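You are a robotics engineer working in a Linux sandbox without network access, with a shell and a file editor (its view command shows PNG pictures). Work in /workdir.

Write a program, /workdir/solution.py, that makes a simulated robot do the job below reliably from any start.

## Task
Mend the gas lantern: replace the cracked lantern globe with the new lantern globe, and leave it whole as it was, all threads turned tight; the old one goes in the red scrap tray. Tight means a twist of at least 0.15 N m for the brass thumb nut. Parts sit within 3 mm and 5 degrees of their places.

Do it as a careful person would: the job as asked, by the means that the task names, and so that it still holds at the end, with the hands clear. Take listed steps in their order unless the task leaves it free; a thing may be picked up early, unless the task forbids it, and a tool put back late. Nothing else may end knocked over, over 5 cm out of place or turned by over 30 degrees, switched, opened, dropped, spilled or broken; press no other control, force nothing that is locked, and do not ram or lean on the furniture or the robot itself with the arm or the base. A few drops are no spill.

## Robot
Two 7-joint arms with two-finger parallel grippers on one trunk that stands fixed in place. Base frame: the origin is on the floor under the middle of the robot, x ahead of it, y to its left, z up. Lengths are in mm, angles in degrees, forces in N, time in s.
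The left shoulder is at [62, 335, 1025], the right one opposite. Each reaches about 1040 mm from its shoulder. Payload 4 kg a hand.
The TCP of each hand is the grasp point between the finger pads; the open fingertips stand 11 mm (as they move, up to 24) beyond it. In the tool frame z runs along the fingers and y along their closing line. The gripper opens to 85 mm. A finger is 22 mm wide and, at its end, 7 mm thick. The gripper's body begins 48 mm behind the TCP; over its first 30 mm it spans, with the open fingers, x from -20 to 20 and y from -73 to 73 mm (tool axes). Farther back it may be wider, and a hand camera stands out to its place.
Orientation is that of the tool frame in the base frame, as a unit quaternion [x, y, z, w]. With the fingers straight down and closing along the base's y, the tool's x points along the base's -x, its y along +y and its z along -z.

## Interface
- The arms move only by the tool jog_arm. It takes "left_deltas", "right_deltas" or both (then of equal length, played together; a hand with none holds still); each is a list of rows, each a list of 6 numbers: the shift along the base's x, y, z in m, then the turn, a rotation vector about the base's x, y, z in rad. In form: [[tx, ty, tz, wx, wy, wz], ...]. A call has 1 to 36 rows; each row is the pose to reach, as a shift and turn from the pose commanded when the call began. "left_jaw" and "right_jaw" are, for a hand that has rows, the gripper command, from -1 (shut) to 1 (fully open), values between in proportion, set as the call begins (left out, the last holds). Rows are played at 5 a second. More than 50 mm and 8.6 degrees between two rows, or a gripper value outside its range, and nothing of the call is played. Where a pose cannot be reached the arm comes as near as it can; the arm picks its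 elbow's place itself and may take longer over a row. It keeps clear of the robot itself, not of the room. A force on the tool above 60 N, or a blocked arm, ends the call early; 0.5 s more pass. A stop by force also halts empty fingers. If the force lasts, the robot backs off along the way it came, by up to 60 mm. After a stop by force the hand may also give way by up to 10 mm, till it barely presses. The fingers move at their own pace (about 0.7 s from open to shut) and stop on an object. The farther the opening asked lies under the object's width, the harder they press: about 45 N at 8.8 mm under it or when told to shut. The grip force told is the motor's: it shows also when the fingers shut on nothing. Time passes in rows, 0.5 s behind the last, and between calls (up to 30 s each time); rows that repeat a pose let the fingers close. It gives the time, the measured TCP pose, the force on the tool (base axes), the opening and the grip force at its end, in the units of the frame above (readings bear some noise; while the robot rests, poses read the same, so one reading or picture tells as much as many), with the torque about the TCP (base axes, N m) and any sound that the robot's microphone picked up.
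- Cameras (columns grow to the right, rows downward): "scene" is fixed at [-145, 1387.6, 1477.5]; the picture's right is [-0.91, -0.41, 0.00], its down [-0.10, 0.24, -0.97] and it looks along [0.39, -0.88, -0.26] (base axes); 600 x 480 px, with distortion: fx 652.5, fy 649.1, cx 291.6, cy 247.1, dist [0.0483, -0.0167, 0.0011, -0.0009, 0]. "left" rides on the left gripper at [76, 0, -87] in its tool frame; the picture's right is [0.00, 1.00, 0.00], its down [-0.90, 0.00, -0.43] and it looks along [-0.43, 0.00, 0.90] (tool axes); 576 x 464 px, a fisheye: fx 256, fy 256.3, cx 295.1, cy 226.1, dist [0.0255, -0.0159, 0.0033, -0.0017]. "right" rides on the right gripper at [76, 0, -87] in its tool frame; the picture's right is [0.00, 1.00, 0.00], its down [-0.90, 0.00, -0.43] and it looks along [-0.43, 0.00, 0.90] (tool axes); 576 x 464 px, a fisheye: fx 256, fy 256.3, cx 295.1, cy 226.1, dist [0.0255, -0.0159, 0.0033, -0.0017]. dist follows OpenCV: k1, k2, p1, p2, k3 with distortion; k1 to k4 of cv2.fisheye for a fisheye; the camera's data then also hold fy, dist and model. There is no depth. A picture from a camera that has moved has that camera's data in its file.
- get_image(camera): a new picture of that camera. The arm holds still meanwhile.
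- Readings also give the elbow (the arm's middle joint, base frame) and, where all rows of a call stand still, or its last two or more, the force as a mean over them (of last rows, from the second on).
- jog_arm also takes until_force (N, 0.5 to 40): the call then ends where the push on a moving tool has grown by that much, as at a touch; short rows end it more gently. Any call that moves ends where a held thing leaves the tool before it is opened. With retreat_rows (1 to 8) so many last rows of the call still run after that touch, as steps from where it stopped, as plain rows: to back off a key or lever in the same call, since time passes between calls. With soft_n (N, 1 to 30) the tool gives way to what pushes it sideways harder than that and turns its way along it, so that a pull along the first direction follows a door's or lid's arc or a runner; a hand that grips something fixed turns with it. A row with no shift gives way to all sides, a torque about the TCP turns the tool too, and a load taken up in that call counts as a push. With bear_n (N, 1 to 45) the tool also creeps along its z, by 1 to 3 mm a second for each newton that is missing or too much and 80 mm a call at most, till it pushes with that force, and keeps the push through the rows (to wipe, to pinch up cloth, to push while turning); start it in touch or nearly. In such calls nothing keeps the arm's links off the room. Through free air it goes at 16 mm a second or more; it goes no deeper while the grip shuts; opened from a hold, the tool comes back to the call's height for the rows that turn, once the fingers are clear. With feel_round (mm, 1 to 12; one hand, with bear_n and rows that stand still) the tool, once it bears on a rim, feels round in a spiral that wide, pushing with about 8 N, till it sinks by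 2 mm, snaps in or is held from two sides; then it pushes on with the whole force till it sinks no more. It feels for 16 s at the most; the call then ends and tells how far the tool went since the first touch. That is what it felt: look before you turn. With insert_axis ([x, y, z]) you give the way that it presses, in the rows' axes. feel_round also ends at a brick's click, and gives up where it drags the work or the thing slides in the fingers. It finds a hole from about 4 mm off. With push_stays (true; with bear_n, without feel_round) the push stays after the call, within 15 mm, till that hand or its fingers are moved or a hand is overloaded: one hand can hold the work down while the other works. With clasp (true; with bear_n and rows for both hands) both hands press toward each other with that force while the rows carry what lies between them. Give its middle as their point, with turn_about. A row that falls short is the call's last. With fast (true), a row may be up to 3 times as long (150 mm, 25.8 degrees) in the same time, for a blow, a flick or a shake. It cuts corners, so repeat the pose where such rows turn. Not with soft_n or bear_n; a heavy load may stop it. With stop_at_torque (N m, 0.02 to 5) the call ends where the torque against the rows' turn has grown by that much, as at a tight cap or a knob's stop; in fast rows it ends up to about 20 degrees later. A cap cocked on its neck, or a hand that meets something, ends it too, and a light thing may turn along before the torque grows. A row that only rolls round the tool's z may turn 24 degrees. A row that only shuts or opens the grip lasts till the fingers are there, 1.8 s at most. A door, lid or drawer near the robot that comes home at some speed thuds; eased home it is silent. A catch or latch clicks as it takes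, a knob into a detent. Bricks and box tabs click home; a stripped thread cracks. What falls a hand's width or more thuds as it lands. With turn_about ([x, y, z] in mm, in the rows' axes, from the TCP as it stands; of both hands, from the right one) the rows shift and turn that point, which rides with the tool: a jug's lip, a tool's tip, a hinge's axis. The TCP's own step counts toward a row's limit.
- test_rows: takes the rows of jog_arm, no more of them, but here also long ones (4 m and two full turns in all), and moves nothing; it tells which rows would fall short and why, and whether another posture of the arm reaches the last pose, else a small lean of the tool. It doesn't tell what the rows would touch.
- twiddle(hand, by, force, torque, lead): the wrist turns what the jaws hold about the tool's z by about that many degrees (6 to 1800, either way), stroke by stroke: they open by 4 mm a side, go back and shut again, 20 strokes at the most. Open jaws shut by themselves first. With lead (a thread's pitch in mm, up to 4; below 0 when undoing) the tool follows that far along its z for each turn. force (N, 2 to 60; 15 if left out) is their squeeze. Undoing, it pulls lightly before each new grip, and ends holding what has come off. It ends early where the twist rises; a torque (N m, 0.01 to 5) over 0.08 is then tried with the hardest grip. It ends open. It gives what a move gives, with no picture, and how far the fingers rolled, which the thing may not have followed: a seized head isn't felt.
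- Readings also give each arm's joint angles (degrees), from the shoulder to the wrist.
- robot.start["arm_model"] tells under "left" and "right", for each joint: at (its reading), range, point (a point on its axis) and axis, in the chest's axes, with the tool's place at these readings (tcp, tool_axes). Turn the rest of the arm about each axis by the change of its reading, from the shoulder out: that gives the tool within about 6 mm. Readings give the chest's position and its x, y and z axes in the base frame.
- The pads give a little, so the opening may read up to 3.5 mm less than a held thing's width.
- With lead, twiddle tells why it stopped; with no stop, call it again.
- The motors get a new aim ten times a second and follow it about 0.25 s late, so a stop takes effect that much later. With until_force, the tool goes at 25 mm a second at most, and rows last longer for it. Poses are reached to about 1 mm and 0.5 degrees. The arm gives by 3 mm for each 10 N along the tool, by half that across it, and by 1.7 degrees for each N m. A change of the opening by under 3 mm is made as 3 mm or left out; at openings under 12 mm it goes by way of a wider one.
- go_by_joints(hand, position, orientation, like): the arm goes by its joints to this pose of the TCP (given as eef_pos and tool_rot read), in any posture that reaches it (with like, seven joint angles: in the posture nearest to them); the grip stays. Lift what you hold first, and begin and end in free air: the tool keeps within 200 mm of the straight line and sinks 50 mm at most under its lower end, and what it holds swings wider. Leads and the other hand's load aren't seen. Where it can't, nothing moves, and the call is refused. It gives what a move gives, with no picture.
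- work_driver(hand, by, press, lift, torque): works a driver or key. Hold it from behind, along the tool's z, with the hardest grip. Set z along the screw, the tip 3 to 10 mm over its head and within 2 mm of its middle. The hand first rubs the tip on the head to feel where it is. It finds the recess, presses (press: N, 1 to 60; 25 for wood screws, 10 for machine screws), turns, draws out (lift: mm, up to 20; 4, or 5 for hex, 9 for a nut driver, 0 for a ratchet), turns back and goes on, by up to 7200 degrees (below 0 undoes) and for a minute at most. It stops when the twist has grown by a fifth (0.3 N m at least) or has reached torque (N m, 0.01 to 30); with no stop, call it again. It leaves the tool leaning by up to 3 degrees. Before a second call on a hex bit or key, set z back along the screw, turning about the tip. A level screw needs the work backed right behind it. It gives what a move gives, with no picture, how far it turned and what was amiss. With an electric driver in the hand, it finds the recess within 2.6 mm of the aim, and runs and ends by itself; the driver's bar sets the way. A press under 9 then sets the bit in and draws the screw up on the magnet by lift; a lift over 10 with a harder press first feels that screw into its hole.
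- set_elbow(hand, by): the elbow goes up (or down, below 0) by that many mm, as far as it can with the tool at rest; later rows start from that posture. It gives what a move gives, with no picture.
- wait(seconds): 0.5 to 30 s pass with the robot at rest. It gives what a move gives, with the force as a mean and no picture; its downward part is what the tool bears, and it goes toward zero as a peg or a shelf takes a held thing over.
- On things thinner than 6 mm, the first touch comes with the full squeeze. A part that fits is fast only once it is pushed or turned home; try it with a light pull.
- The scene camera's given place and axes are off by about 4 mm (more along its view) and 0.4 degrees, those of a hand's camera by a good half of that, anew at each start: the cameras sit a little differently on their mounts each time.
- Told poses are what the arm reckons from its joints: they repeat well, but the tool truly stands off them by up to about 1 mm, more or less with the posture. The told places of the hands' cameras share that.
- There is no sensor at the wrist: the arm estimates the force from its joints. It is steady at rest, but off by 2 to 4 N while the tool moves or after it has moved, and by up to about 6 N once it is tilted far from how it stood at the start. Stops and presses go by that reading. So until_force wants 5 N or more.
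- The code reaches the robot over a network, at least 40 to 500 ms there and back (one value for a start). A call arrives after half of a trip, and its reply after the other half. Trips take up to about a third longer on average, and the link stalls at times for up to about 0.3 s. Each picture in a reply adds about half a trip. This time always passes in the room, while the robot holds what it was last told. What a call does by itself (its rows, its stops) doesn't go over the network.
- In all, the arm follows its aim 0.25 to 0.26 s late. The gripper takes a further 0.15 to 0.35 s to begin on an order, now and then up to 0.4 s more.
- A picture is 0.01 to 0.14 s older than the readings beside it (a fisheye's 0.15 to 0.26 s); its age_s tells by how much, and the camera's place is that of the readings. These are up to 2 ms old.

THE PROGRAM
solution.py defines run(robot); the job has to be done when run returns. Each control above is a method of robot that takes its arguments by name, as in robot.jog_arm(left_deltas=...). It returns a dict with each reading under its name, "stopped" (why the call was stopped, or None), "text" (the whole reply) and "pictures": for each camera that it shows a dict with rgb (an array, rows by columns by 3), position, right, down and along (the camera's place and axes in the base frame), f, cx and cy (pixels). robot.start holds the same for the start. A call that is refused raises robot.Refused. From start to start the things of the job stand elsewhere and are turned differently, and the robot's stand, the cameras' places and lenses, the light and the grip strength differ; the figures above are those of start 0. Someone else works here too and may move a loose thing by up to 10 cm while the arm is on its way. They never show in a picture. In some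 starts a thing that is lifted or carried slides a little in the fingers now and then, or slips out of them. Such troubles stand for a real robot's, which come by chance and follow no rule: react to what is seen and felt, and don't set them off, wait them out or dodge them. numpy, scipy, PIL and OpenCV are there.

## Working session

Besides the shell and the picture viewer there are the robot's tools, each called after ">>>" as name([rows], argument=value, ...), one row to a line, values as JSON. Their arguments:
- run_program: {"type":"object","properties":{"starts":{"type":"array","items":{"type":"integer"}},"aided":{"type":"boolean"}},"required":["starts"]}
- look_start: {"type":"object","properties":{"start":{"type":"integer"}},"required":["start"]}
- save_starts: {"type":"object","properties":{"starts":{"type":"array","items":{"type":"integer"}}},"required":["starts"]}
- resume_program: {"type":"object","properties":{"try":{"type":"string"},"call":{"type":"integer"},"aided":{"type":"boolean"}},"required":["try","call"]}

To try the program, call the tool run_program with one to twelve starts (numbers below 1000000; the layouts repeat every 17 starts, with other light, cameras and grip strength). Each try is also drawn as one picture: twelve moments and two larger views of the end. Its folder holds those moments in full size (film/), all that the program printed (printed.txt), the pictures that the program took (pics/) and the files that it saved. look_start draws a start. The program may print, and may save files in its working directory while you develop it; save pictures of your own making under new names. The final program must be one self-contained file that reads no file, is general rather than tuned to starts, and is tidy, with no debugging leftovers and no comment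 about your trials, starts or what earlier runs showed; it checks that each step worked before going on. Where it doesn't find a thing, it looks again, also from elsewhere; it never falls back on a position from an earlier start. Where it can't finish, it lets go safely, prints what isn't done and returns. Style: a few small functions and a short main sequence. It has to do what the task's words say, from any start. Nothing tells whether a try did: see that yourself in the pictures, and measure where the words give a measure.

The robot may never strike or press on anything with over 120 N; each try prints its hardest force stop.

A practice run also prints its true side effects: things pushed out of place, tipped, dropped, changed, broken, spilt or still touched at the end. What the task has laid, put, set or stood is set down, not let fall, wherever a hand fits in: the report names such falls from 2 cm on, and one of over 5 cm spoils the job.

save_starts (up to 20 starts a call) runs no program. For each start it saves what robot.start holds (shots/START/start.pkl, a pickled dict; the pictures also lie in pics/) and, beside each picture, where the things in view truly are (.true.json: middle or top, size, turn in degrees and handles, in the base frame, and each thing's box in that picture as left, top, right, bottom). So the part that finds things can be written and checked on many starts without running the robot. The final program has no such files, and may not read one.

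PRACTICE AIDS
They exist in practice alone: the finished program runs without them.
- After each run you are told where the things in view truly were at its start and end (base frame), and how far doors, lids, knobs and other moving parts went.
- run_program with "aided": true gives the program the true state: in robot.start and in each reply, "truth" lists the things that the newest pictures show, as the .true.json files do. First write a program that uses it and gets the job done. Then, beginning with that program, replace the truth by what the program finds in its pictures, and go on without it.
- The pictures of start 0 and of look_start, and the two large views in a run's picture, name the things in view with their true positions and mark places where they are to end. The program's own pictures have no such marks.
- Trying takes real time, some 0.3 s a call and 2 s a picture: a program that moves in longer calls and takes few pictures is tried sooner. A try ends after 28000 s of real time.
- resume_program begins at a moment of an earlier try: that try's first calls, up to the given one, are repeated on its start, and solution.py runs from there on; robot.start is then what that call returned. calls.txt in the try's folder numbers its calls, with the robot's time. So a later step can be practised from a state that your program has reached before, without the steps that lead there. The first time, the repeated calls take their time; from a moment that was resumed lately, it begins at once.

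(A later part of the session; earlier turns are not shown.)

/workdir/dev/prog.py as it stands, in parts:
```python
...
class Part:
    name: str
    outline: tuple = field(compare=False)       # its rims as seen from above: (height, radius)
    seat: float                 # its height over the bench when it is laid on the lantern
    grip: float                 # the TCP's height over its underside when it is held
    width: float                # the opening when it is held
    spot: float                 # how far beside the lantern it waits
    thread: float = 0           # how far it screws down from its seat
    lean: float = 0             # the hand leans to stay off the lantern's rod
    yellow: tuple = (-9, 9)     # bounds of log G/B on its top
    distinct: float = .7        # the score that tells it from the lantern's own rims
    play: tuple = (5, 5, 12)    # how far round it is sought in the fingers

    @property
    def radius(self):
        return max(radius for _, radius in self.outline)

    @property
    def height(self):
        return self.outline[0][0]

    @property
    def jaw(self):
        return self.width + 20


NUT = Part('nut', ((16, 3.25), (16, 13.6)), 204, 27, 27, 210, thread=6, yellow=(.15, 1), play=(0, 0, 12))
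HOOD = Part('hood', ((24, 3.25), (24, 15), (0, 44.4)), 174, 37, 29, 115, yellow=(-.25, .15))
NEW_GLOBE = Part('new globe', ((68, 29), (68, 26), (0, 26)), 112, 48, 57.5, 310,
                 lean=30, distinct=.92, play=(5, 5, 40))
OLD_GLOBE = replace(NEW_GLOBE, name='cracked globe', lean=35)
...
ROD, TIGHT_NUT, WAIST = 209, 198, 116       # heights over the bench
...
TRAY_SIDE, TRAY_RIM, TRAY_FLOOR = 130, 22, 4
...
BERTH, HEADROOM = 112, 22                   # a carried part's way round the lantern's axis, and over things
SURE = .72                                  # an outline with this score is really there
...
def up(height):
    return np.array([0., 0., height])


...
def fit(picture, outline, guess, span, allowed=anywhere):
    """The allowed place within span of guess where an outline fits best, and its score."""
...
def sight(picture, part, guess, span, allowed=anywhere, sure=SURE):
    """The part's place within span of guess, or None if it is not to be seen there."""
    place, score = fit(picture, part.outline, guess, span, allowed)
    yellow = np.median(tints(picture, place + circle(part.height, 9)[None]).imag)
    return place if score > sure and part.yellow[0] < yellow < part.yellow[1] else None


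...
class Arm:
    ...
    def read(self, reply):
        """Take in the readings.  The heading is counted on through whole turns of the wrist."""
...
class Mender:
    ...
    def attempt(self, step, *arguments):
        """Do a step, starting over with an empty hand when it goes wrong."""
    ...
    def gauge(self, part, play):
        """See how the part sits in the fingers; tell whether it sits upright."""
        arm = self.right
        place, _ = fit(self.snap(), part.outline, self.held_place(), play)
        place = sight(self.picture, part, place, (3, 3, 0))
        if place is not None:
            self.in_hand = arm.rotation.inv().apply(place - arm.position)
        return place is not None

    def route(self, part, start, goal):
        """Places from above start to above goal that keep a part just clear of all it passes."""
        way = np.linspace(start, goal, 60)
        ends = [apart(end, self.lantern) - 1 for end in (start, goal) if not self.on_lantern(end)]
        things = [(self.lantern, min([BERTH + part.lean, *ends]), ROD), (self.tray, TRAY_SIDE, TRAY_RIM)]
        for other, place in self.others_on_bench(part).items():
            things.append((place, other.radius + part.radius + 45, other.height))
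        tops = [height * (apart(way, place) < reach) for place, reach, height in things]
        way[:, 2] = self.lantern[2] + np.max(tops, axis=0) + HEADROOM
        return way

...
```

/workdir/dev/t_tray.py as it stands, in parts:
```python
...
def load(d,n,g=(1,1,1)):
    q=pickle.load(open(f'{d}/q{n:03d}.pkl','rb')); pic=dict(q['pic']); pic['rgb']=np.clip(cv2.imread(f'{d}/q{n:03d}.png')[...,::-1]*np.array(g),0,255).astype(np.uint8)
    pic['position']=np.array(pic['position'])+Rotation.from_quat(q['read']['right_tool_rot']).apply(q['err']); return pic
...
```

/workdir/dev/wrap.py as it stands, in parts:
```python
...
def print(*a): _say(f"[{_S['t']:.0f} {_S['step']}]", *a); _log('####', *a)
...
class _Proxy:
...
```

```bash
cd /workdir; grep -an -B8 -A22 "sits askew" runs/051_start3007/log.txt | cut -c1-200; echo; grep -an -B8 -A10 "MISS" runs/051_start3001/log.txt | cut -c1-200
```

```text
311-c209 459.1 r [ 558.4 -307.   911.6] h35 l30 w 57.2 F [ 0.4  0.1 -0.7] j [ -6  23   5 114 -50  30  88]   
312-c210 461.4 r [ 560.4 -306.8  930.6] h35 l30 w 57.2 F [ 0.  -0.2 -0.1] j [ -5  21   7 113 -47  33  83] {'until_force': 6}  
313-c211 462.5 r [ 560.3 -306.8  930.1] h35 l30 w 57.2 F [ 0.  -0.2 -0.1] j [ -5  21   7 113 -47  33  83]   
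314-c212 466.4 r [ 555.4   -1.5 1139.6] h35 l30 w 57.2 F [ 0.2 -0.2  2. ] j [45 18 17 76 -9 57  8]   
315-c213 467.6 r [ 555.     0.  1129.1] h35 l30 w 56.9 F [-0.5  0.8  1.3] j [45 18 17 78 -9 55  8]   
316-  pic 46 call 214
317-    sight new globe (3, 3, 0) None 0.53 
318-    gauge new globe [0. 0. 0.] False
319:#### Mishap: the new globe sits askew in the fingers.
320-c215 471.1 r [ 555.2   -0.5 1138. ] h35 l30 w 56.9 F [ 0.  -0.5  0.4] j [44 18 17 76 -9 57  8]   
321-c216 473.4 r [ 523.7 -224.6 1139.2] h13 l30 w 56.9 F [ 0.1  1.9 -0.3] j [35  0 24 97 -2 52  2]   
322-  pic 47 call 217
323-    sight nut (130, 150, 0) None 0.52 
324-    sight hood (130, 150, 0) [ 552.9 -105.4  859.5] 1.18 
325-c218 476.8 r [ 524.7 -224.4 1139.5] h52 l30 w 56.9 F [-1.2  2.4 -0.8] j [ 21   8  29  89 -32  70  67]   
326-c219 481.8 r [ 524.2 -224.4  945.6] h52 l30 w 56.9 F [-1.1  1.1 -1. ] j [ 15  20  24 114 -52  44  96]   
327-c220 483.5 r [ 608.3 -314.7  938.7] h53 l30 w 56.9 F [-4.   5.4 14.9] j [  2  31  24  96 -52  56 101]   
328-  pic 48 call 221
329-    sight new globe (3, 3, 0) [ 606.1 -317.5  858.9] 1.10 
330-    gauge new globe [ -2.1  -3.9 -31.3] True
331-#### SLIDE [ -2.1  -3.9 -31.3]
332-c222 487.2 r [ 609.3 -314.6  937.8] h53 l31 w 56.3 F [2.1 0.8 0.2] j [  2  31  24  96 -52  56 102] {'until_force': 6} STOP 
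333-c223 488.7 r [ 608.8 -314.5  937.9] h53 l31 w 56.3 F [1.2 0.1 2.3] j [  2  31  24  96 -52  56 102] {'until_force': 6} STOP 
334-    lower new globe [  52. -316.    0.] 1.4 signed -1.4
335-c224 490.4 r [ 608.9 -314.5  937.9] h53 l31 w 78.5 F [1.7 0.1 1.5] j [  2  31  24  96 -52  56 102]   
336-c225 492.5 r [ 609.3 -314.8 1127.4] h53 l31 w 78.5 F [0.  1.4 0. ] j [  4  22  28  74 -40  80  79]   
337-c226 496.0 r [ 493.7  -43.4 1128.4] h34 l0 w 85.1 F [-2.1 -0.5  1.4] j [ 47  30  28  53 -14 100  10]   
338-  pic 49 call 227
339-    top 0 [556.7   1.9 859.5] 1.19 
340-    top 1 [556.4   1.8 859.5] 0.84 
341-    top 2 [556.6   1.9 859.5] 0.64 

355-c237 472.3 r [ 553.2 -102.1 1119.3] h-115 l0 w 27.5 F [-0.3  0.3  0.8] j [  41   36   41   48  -23  103 -127]   
356-  pic 52 call 238
357-    sight hood (3, 3, 0) [ 553.5 -102.3 1080.4] 1.21 
358-    gauge hood [ 0.3  0.1 -1.7] True
359-c239 473.9 r [ 553.3 -102.3 1118.9] h-115 l0 w 27.5 F [0.2 0.3 1.1] j [  41   36   41   47  -23  103 -127]   
360-c240 477.6 r [ 553.2 -102.8 1084.1] h-115 l-0 w 27.5 F [-0.4 -0.5  1.8] j [  43   35   41   56  -22   95 -126] {'until_force': 6} STOP 
361-c241 479.1 r [ 553.3 -102.8 1083.6] h-115 l-0 w 27.5 F [-0.4  0.1  1.6] j [  43   35   40   56  -22   95 -126] {'until_force': 6} STOP 
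362-    lower hood [  0.   0. 174.] 10.9 signed 10.9
363:#### MISS 10.9
364-c242 480.2 r [ 552.8 -103.6 1120. ] h-115 l0 w 27.5 F [ 0.1  0.7 -0.6] j [  41   36   40   47  -23  103 -127]   
365-  pic 53 call 243
366-    sight hood (3, 3, 0) [ 553.3 -103.5 1081.2] 1.20 
367-    gauge hood [0.3 0.3 0.1] True
368-c244 481.9 r [ 553.1 -102.9 1119.7] h-115 l0 w 27.5 F [ 0.8  0.5 -0.3] j [  41   36   40   47  -23  103 -127]   
369-c245 486.4 r [ 553.7 -102.9 1071.4] h-115 l0 w 27.5 F [0.  1.6 0.4] j [  43   36   40   57  -22   94 -126] {'until_force': 6} STOP 
370-c246 487.7 r [ 553.7 -102.9 1071.4] h-115 l0 w 27.5 F [0.8 1.3 1.8] j [  43   36   40   57  -22   94 -126] {'until_force': 6} STOP 
371-    lower hood [  0.   0. 174.] 1.2 signed -1.2
372-c247 489.1 r [ 553.7 -102.9 1071.4] h-115 l0 w 48.8 F [0.8 1.  1.4] j [  43   36   40   57  -22   94 -126]   
373-c248 490.2 r [ 553.  -103.5 1127.9] h-115 l-0 w 48.8 F [0.1 0.8 0.8] j [  40   36   39   45  -23  104 -128]   
```

```bash
cd /workdir; python3 - <<'EOF'
import sys; sys.path.insert(0,'dev')
from t_tray import *
d='runs/051_start3007'
cv2.imwrite('dev/v.png',np.hstack([cv2.imread(f'{d}/q{n:03d}.png') for n in (45,46,47)]))
for n in (45,46,47,48):
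    q=pickle.load(open(f'{d}/q{n:03d}.pkl','rb')); pic=load(d,n); tcp=np.array(q['read']['right_eef_pos'])
    for play in ((5,5,40),(8,8,40),(8,8,50)):
        p,s=fit(pic,NEW_GLOBE.outline,tcp-up(48),play); print(n,play,p-tcp+up(48),round(float(s),2))
EOF
grep -an -A14 "== seat new globe" runs/051_start3007/log.txt | head -5; sed -n 300,312p runs/051_start3007/log.txt | cut -c1-170
```

```text
45 (5, 5, 40) [-0.41  0.93 -1.22] 1.33
45 (8, 8, 40) [-0.41  0.93 -1.22] 1.33
45 (8, 8, 50) [-0.41  0.93 -1.22] 1.33
46 (5, 5, 40) [ -2.06  -0.48 -34.13] 0.53
46 (8, 8, 40) [ -2.06  -0.48 -34.13] 0.53
46 (8, 8, 50) [ -2.06  -0.48 -34.13] 0.53
47 (5, 5, 40) [ -5.32  -0.56 -34.36] 0.67
47 (8, 8, 40) [ -5.32  -0.56 -34.36] 0.67
47 (8, 8, 50) [ -5.32  -0.56 -34.36] 0.67
48 (5, 5, 40) [ -2.23  -2.75 -31.85] 1.1
48 (8, 8, 40) [ -2.23  -2.75 -31.85] 1.1
48 (8, 8, 50) [ -2.23  -2.75 -31.85] 1.1
291:== seat new globe
292-c198 440.4 r [ 492.9  -42.7 1127.6] h34 l0 w 85.1 F [-2.4  2.1  2.1] j [38 30 10 52 -6 99  4]   
293-  pic 42 call 199
294-    top 0 [555.7   0.3 859.5] 1.21 
295-    top 1 [555.6   0.2 859.5] 0.87 
    sight new globe (130, 150, 0) [ 559.  -307.7  859.5] 0.99 
c202 447.1 r [ 559.8 -307.1 1127.3] h35 l30 w 77.2 F [-0.1  1.3  1.6] j [  4   9  16  90 -27  63  55]   
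c203 449.1 r [ 558.5 -308.4  946.9] h35 l30 w 77.2 F [-1.4  1.4  0.7] j [ -3  19   9 112 -44  35  80]   
  pic 44 call 204
    sight new globe (12, 12, 0) [ 559.4 -306.8  859.5] 1.32 
c205 450.9 r [ 559.8 -306.2  947.6] h35 l30 w 77.2 F [-1.3  1.   0.8] j [ -3  19   9 112 -44  35  79]   
c206 454.6 r [ 558.9 -307.   907.6] h35 l30 w 77.2 F [-0.5  0.3  1.3] j [ -6  24   5 115 -51  30  88] {'until_force': 6}  
c207 456.9 r [ 558.9 -306.8  908.1] h35 l30 w 57.2 F [-0.5  0.7  0.3] j [ -6  24   5 115 -51  30  88]   
  pic 45 call 208
    sight new globe (3, 3, 0) [ 558.6 -305.9  859.6] 1.24 
    gauge new globe [-0.8  0.9  0. ] True
c209 459.1 r [ 558.4 -307.   911.6] h35 l30 w 57.2 F [ 0.4  0.1 -0.7] j [ -6  23   5 114 -50  30  88]   
c210 461.4 r [ 560.4 -306.8  930.6] h35 l30 w 57.2 F [ 0.  -0.2 -0.1] j [ -5  21   7 113 -47  33  83] {'until_force': 6}  
```

View /workdir/dev/v.png

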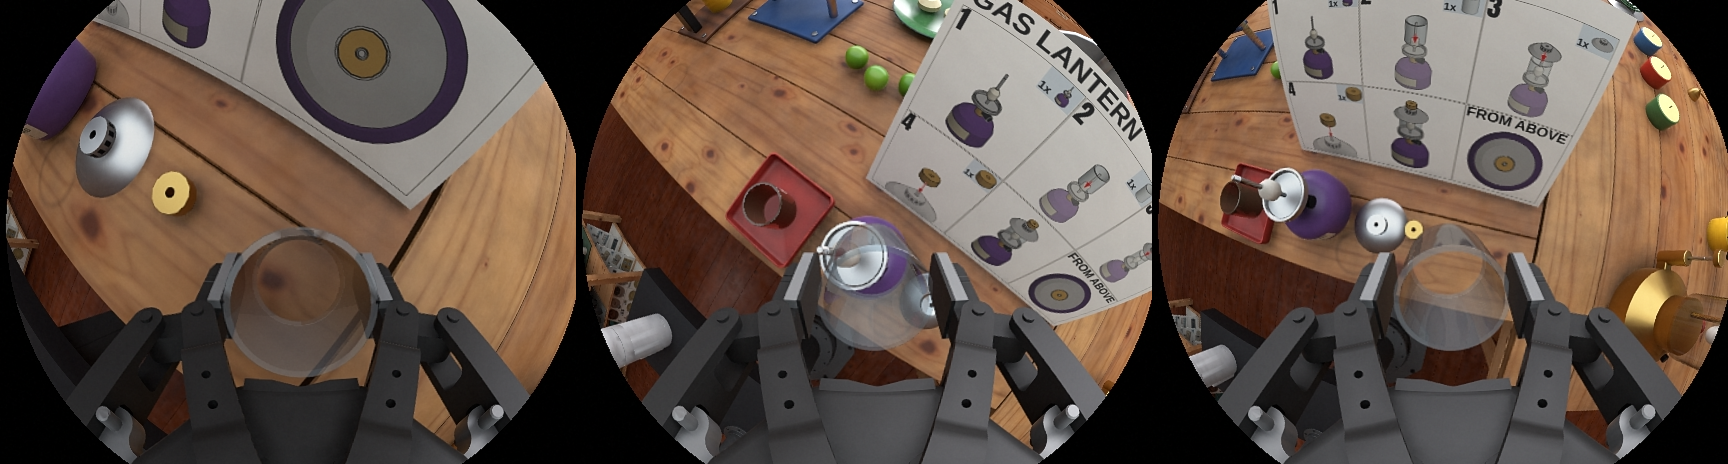

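```bash
cd /workdir; cat > dev/t_gauge.py <<'EOF'
import sys; sys.path.insert(0,'dev')
from t_tray import *
P={'nut':NUT,'hood':HOOD,'new globe':NEW_GLOBE,'cracked globe':OLD_GLOBE}
total=0
for f in sorted(glob.glob('runs/0[345][0-9]_start*/log.txt')):
    d=os.path.dirname(f); n=0; lines=open(f,errors='ignore').read().split('\n')
    for i,l in enumerate(lines):
        m=re.match(r'\s+pic (\d+)',l)
        if m: n=int(m[1])
        m=re.match(r'\s+gauge ([a-z ]+) \[.*\] (True|False)',l)
        if m:
            total+=1
            if m[2]=='False':
                part=P[m[1]]; q=pickle.load(open(f'{d}/q{n:03d}.pkl','rb')); pic=load(d,n); tcp=np.array(q['read']['right_eef_pos'])
                p,s=fit(pic,part.outline,tcp-up(part.grip),part.play); p,s=fit(pic,part.outline,p,(3,3,0))
                print(d[5:],n,part.name,'w',q['read']['right_width'],'fit',p-tcp+up(part.grip),round(float(s),2),'|',lines[i-1].strip()[-70:])
print(total)
EOF
python3 dev/t_gauge.py
```

```text
033_start34 45 new globe w 56.1 fit [-4.04 -1.1  -5.43] 0.71 | ht new globe (3, 3, 0) None 0.71 true [ 505.   -1. 1080.] tilt 6 age 0
039_start32 28 hood w 29.6 fit [-0.27  1.35 -4.32] 0.68 | sight hood (3, 3, 0) None 0.66 true [ 582. -244.  870.] tilt 14 age 0
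041_start112 31 hood w 27.9 fit [ 1.21  1.04 -2.25] 0.73 | sight hood (3, 3, 0) None 0.68
051_start3007 46 new globe w 56.9 fit [ -2.06  -0.48 -34.13] 0.53 | sight new globe (3, 3, 0) None 0.53
650
```

```bash
cd /workdir; python3 - <<'EOF'
p='dev/prog.py'; s=open(p).read()
old='''        place = sight(self.picture, part, place, (3, 3, 0))
        if place is not None:
            self.in_hand = arm.rotation.inv().apply(place - arm.position)
        return place is not None
'''
new='''        place, score = fit(self.picture, part.outline, place, (3, 3, 0))
        self.in_hand = arm.rotation.inv().apply(place - arm.position)
        return score > SURE
'''
assert old in s
open(p,'w').write(s.replace(old,new))
EOF
cat dev/prog.py dev/wrap.py > solution.py; cat dev/probe.py; echo ----; cat dev/exp10.py; sed -n 208,218p runs/051_start3007/calls.txt | cut -c1-160
```

```text
import numpy as np
def show(rep, tag):
    print(tag, rep.get('time_s'), 'R', rep.get('right_eef_pos'), 'w', rep.get('right_width'), 'F', rep.get('right_wrist_force'), 'M', rep.get('right_moment'), 'LF', rep.get('left_wrist_force'), rep.get('stopped'))
    print('   ', [l for l in rep['text'].split('\n') if not l.startswith(('time_s','left_','right_','chest'))][:6])
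    for t in rep.get('truth') or []:
        if 'centre' in t and ('nut' in t['name'] or 'gas' in t['name'] or 'new' in t['name']): print('    ', t['name'], t['centre'], 'tilt', t['tilt'])
def run(robot):
    show(robot.start, 'start')
    show(robot.get_image(camera='right'), 'pic')
----

def run(robot):
    p = _Proxy(robot); m = Mender.__new__(Mender); _S['m'] = m
    m.robot = p; m.left, m.right = Arm(p, 'left'), Arm(p, 'right'); m.camera_error = np.array([-0.8,1.5,1.3]); m.in_hand = np.zeros(3); m.blocked = []
    m.lantern = np.array([555.,0,859.5]); m.tray = np.array([534.,160,864])
    m.places = {NUT: np.array([555.,-212,859.5]), HOOD: np.array([555.,-122,859.5]), NEW_GLOBE: m.lantern + up(112), OLD_GLOBE: np.array([528.,155,864])}
    arm = m.right
    def tell(tag):
        t = _T.get('lantern hood'); print(tag, t and ((np.array(t['centre']) - m.lantern).round(), t['tilt'], 'age', round(_S['t'] - t['at'])))
    _roll, _drag = Mender.roll_hood, Mender.drag
    def roll(s, place): tell(f'roll {(place - s.lantern)[:2].round()}'); _roll(s, place)
    def drag(s, place, *a): tell(f'drag {(place - s.lantern)[:2].round()}'); _drag(s, place, *a)
    Mender.roll_hood, Mender.drag = roll, drag
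    todo = list(DROPS); first = [True]
    def step():
        if first[0]:
            first[0] = False; arm.lost = HOOD; raise Mishap('fallen')
        m.park(HOOD); tell('parked')
    if not m.attempt(step): return
    for d in DROPS:
        try:
            m.let_go(); m.take(HOOD, m.lantern + up(HOOD.seat))
            top = m.lantern + up(ROD + HEADROOM); away = (m.held_place() - top) * [1, 1, 0]; away /= np.linalg.norm(away)
            arm.go(m.tcp_for(m.route(HOOD, m.held_place(), m.lantern + up(HOOD.seat))))
            arm.go(m.tcp_for(top + away * (d - 8)))
            arm.move(away * 16, jaw=60, step=4)
        except Mishap as e: print(e)
        arm.load = None; m.places[HOOD] = m.lantern + up(HOOD.seat); m.look(m.lantern + [0, -60, 0]); tell(f'DROP {d}'); first[0] = True
        if not m.attempt(step): return
208 457.3 s get_image
209 459.1 s jog_arm
210 461.4 s jog_arm
211 462.5 s jog_arm
212 466.4 s jog_arm
213 467.6 s jog_arm
214 468.1 s get_image
215 471.1 s jog_arm
216 473.4 s jog_arm
217 473.8 s get_image
218 476.8 s jog_arm
```

```bash
cd /workdir; cat > dev/exp11.py <<'EOF'

def run(robot):
    p = _Proxy(robot); m = Mender.__new__(Mender); _S['m'] = m
    m.robot = p; m.left, m.right = Arm(p, 'left'), Arm(p, 'right'); m.camera_error = np.array([-2.2,-1.9,3.1]); m.blocked = []
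    m.lantern = np.array([555.7,0.3,859.5]); m.tray = np.array([534.,160,864])
    m.places = {NUT: np.array([555.,-210,859.5]), HOOD: np.array([553.,-106,859.5]), NEW_GLOBE: m.lantern + up(112), OLD_GLOBE: np.array([532.,161,864])}
    arm = m.right; arm.load = NEW_GLOBE; m.in_hand = arm.rotation.inv().apply(-up(48))
    print('upright', m.gauge(NEW_GLOBE, NEW_GLOBE.play))
    for step in ((m.seat, NEW_GLOBE), (m.seat, HOOD), (m.screw_on_nut,), (m.withdraw,)):
        print(m.attempt(*step))
EOF
cat dev/prog.py dev/wrap.py dev/exp11.py > solution.py
```

```text
(no output)
```

>>> resume_program(try="051_start3007", call=213)

```text
start 3007: the program ran to its end; ended at 864 s after 162 calls; force stops 0; side effects: none; picture: runs/052_start3007/film.png
truly, at the start (base frame, mm): new lantern globe middle [543.0, -119.0, 894.0], turned -150.0 degrees; lantern hood middle [555.0, 0.0, 1046.0], turned -90.0 degrees; brass thumb nut middle [555.0, 0.0, 1066.0], turned -90.0 degrees; cracked lantern globe middle [555.0, 0.0, 1006.0], turned -90.0 degrees; red scrap tray top [534.0, 160.0, 864.0], turned -93.0 degrees; purple gas lantern middle [555.0, 0.0, 964.0], turned -90.0 degrees; red scrap tray middle [534.0, 160.0, 872.0], turned -93.0 degrees
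truly, at the end (base frame, mm): new lantern globe middle [556.0, 5.0, 1006.0], turned -119.0 degrees; lantern hood middle [556.0, 6.0, 1046.0], turned -79.0 degrees; brass thumb nut middle [556.0, 6.0, 1066.0], turned 96.0 degrees; cracked lantern globe middle [532.0, 161.0, 898.0], turned -90.0 degrees; red scrap tray top [534.0, 160.0, 864.0], turned -93.0 degrees; purple gas lantern middle [556.0, 6.0, 964.0], turned -89.0 degrees; lantern leaflet middle [742.0, -133.0, 993.0], turned -91.0 degrees; red scrap tray middle [534.0, 160.0, 872.0], turned -93.0 degrees
truly, parts that move: roti press handle turns from 0 (shut) to 80 (open) degrees: -0 at the start, -0 to -0 on the way, -0 at the end; pressure lamp air pump slides from 0 (shut) to 35 (open) mm: -0 at the start, -0 to -0 on the way, -0 at the end; pressure lamp spark button slides from 0 (shut) to 4 (open) mm: -0 at the start, -0 to -0 on the way, -0 at the end; pressure lamp fuel valve turns from 0 (shut) to 120 (open) degrees: 0 at the start, 0 to 0 on the way, 0 at the end
[468 ] SLIDE [ -2.1  -1.  -34.5]
[468 ] upright False
[484 seat new globe] SLIDE [ 0.6 -4.1 -7.5]
[542 seat new globe] True
[585 seat hood] True
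[853 screw_on_nut ] True
[864 withdraw ] True
```

```bash
cd /workdir; sed -n 1,48p runs/052_start3007/log.txt | cut -c1-170
```

```text
  pic 1 call 1
    gauge new globe [ -2.1  -1.  -34.5] False
#### SLIDE [ -2.1  -1.  -34.5]
#### upright False
== seat new globe
c2 471.2 r [ 555.4    0.2 1171.1] h35 l30 w 56.9 F [ 0.1  2.  -1.1] j [44 18 16 70 -9 63  7]   
c3 473.5 r [ 524.1 -225.9 1174.2] h14 l30 w 56.9 F [ 0.4  2.7 -1.9] j [35  0 23 91 -1 59  2]   
  pic 2 call 4
    sight nut (130, 150, 0) [ 559.  -160.5  859.5] 1.40 
    sight hood (130, 150, 0) [ 553.  -104.7  859.5] 1.18 
c5 477.1 r [ 524.2 -225.5 1174.1] h66 l30 w 56.9 F [ 0.3  1.9 -1.2] j [ 19  13  33  78 -36  86  80]   
c6 482.0 r [ 524.1 -225.3  979.6] h66 l30 w 56.9 F [-2.4  0.6 -2.1] j [ 16  21  29 105 -47  59 103]   
c7 483.9 r [ 613.2 -319.5  964.8] h66 l30 w 56.9 F [ 0.9  0.7 -1.4] j [  3  35  30  85 -50  71 109]   
  pic 3 call 8
    gauge new globe [ 0.6 -4.1 -7.5] True
#### SLIDE [ 0.6 -4.1 -7.5]
c9 488.1 r [ 612.  -316.8  944.1] h66 l30 w 56.9 F [0.6 3.1 1.6] j [  3  36  29  88 -51  69 111] {'until_force': 6} STOP 
c10 489.7 r [ 612.1 -316.8  943.8] h66 l30 w 56.9 F [ 0.3  2.8 -0.6] j [  3  36  29  88 -51  69 111] {'until_force': 6} STOP 
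    lower new globe [  56. -322.    0.] 5.7 signed -5.7
c11 491.4 r [ 612.2 -316.5  943.8] h66 l30 w 77.6 F [ 0.2  3.2 -0.5] j [  3  36  29  88 -51  69 111]   
c12 493.5 r [ 611.9 -317.5 1127.4] h66 l30 w 77.6 F [ 1.1  1.6 -0.9] j [  2  28  31  64 -44  91  91]   
c13 496.1 r [ 493.1  -41.8 1127.8] h34 l0 w 85.1 F [-0.5  0.3  1.3] j [ 51  32  37  53 -19 100  13]   
  pic 4 call 14
    top 0 [556.1   6.8 859.5] 1.18 
    top 1 [555.9   6.5 859.5] 0.74 
    top 2 [555.9   6.8 859.5] 0.66 
    top tip [555.9   6.8 859.5] 1.13 
c15 499.6 r [ 536.4 -323.9 1126.6] h1 l0 w 85.1 F [-0.6  1.6  3.2] j [ 27  26  48  64 -20  97  17]   
  pic 5 call 16
    sight new globe (130, 150, 0) [ 611.8 -308.4  859.5] 1.06 
c17 503.3 r [ 611.4 -308.2 1128.8] h49 l30 w 77.2 F [0.8 2.  0.3] j [ 10  22  35  75 -41  79  76]   
c18 505.4 r [ 611.9 -308.5  947.3] h49 l30 w 77.2 F [-0.7  1.1  1. ] j [  7  30  29  97 -53  55  98]   
  pic 6 call 19
    sight new globe (12, 12, 0) [ 612.3 -307.5  859.5] 1.21 
c20 507.1 r [ 612.3 -307.   947.4] h49 l30 w 77.2 F [-0.3  1.1  0.4] j [  8  30  29  97 -53  55  97]   
c21 510.9 r [ 612.3 -307.5  906.9] h49 l30 w 77.2 F [-0.5 -0.2  3.3] j [  6  34  26 100 -57  51 103] {'until_force': 6}  
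c22 513.1 r [ 612.2 -307.7  907.3] h49 l30 w 56.3 F [-0.8 -0.1  1.6] j [  6  33  26 100 -57  51 103]   
  pic 7 call 23
    gauge new globe [-0.7 -0.2 -0. ] True
c24 515.3 r [ 612.2 -307.8  911.5] h49 l30 w 56.3 F [-1.3  1.   0.1] j [  6  33  26 100 -57  51 102]   
c25 517.4 r [ 611.7 -307.4  929.6] h49 l30 w 56.3 F [1.  1.5 0.8] j [  7  32  29  98 -55  54 100] {'until_force': 6}  
c26 518.4 r [ 611.5 -307.5  929.3] h49 l30 w 56.3 F [0.8 1.7 0.9] j [  7  32  29  98 -55  54 100]   
c27 522.4 r [ 556.8    7.  1139.2] h49 l30 w 56.3 F [ 1.5  1.  -0.1] j [ 52  21  35  74 -28  63  35]   
c28 523.5 r [ 556.8    6.5 1128.5] h49 l30 w 56.3 F [ 0.1  0.8 -0.7] j [ 52  21  34  76 -28  61  36]   
  pic 8 call 29
    gauge new globe [-0.2  0.6  0.1] True
c30 526.7 r [ 556.7    6.6 1128.8] h49 l30 w 56.3 F [ 0.3  0.9 -0.7] j [ 52  21  34  76 -28  61  36]   
c31 534.8 r [ 557.2    5.5 1019.3] h49 l30 w 56.3 F [0.1 1.  0.2] j [ 50  24  30  92 -35  44  46] {'until_force': 6} STOP 
```

```bash
cd /workdir; python3 - <<'EOF'
p='dev/prog.py'; s=open(p).read()
old='''        things = [(self.lantern, min([BERTH + part.lean, *ends]), ROD), (self.tray, TRAY_SIDE, TRAY_RIM)]
'''
new='''        rod = ROD + max(part.play[2] + 3 - HEADROOM, 0)     # cleared even by a part that slides to the fingertips
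        things = [(self.lantern, min([BERTH + part.lean, *ends]), rod), (self.tray, TRAY_SIDE, TRAY_RIM)]
'''
assert old in s
s=s.replace(old,new)
old="    play: tuple = (5, 5, 12)    # how far round it is sought in the fingers\n"
new="    play: tuple = (5, 5, 12)    # how far it can shift in the fingers\n"
assert old in s
s=s.replace(old,new)
open(p,'w').write(s)
EOF
cp dev/prog.py dev/prog_053.py; cp dev/prog.py solution.py; python3 -m pyflakes solution.py 2>&1 | head; python3 -c "import solution"; grep -n "open(\|pickle\|truth\|print(" solution.py; awk 'length>120' solution.py; wc -l solution.py; md5sum solution.py
```

```text
python3.13: No module named pyflakes
108:def footprint(heading, lean):
325:                print(f'Mishap: {mishap}.')
514:        shadows = np.array([footprint(easiest + turn, part.lean) for turn in turns]) + up(self.lantern[2])
816:            print('Not done:', '; '.join(name for name, *_ in steps[number:]))
819:        print('Not done: take the hands clear')
819 solution.py
ab5d3730f835b28e56445561d40bb02a  solution.py
```

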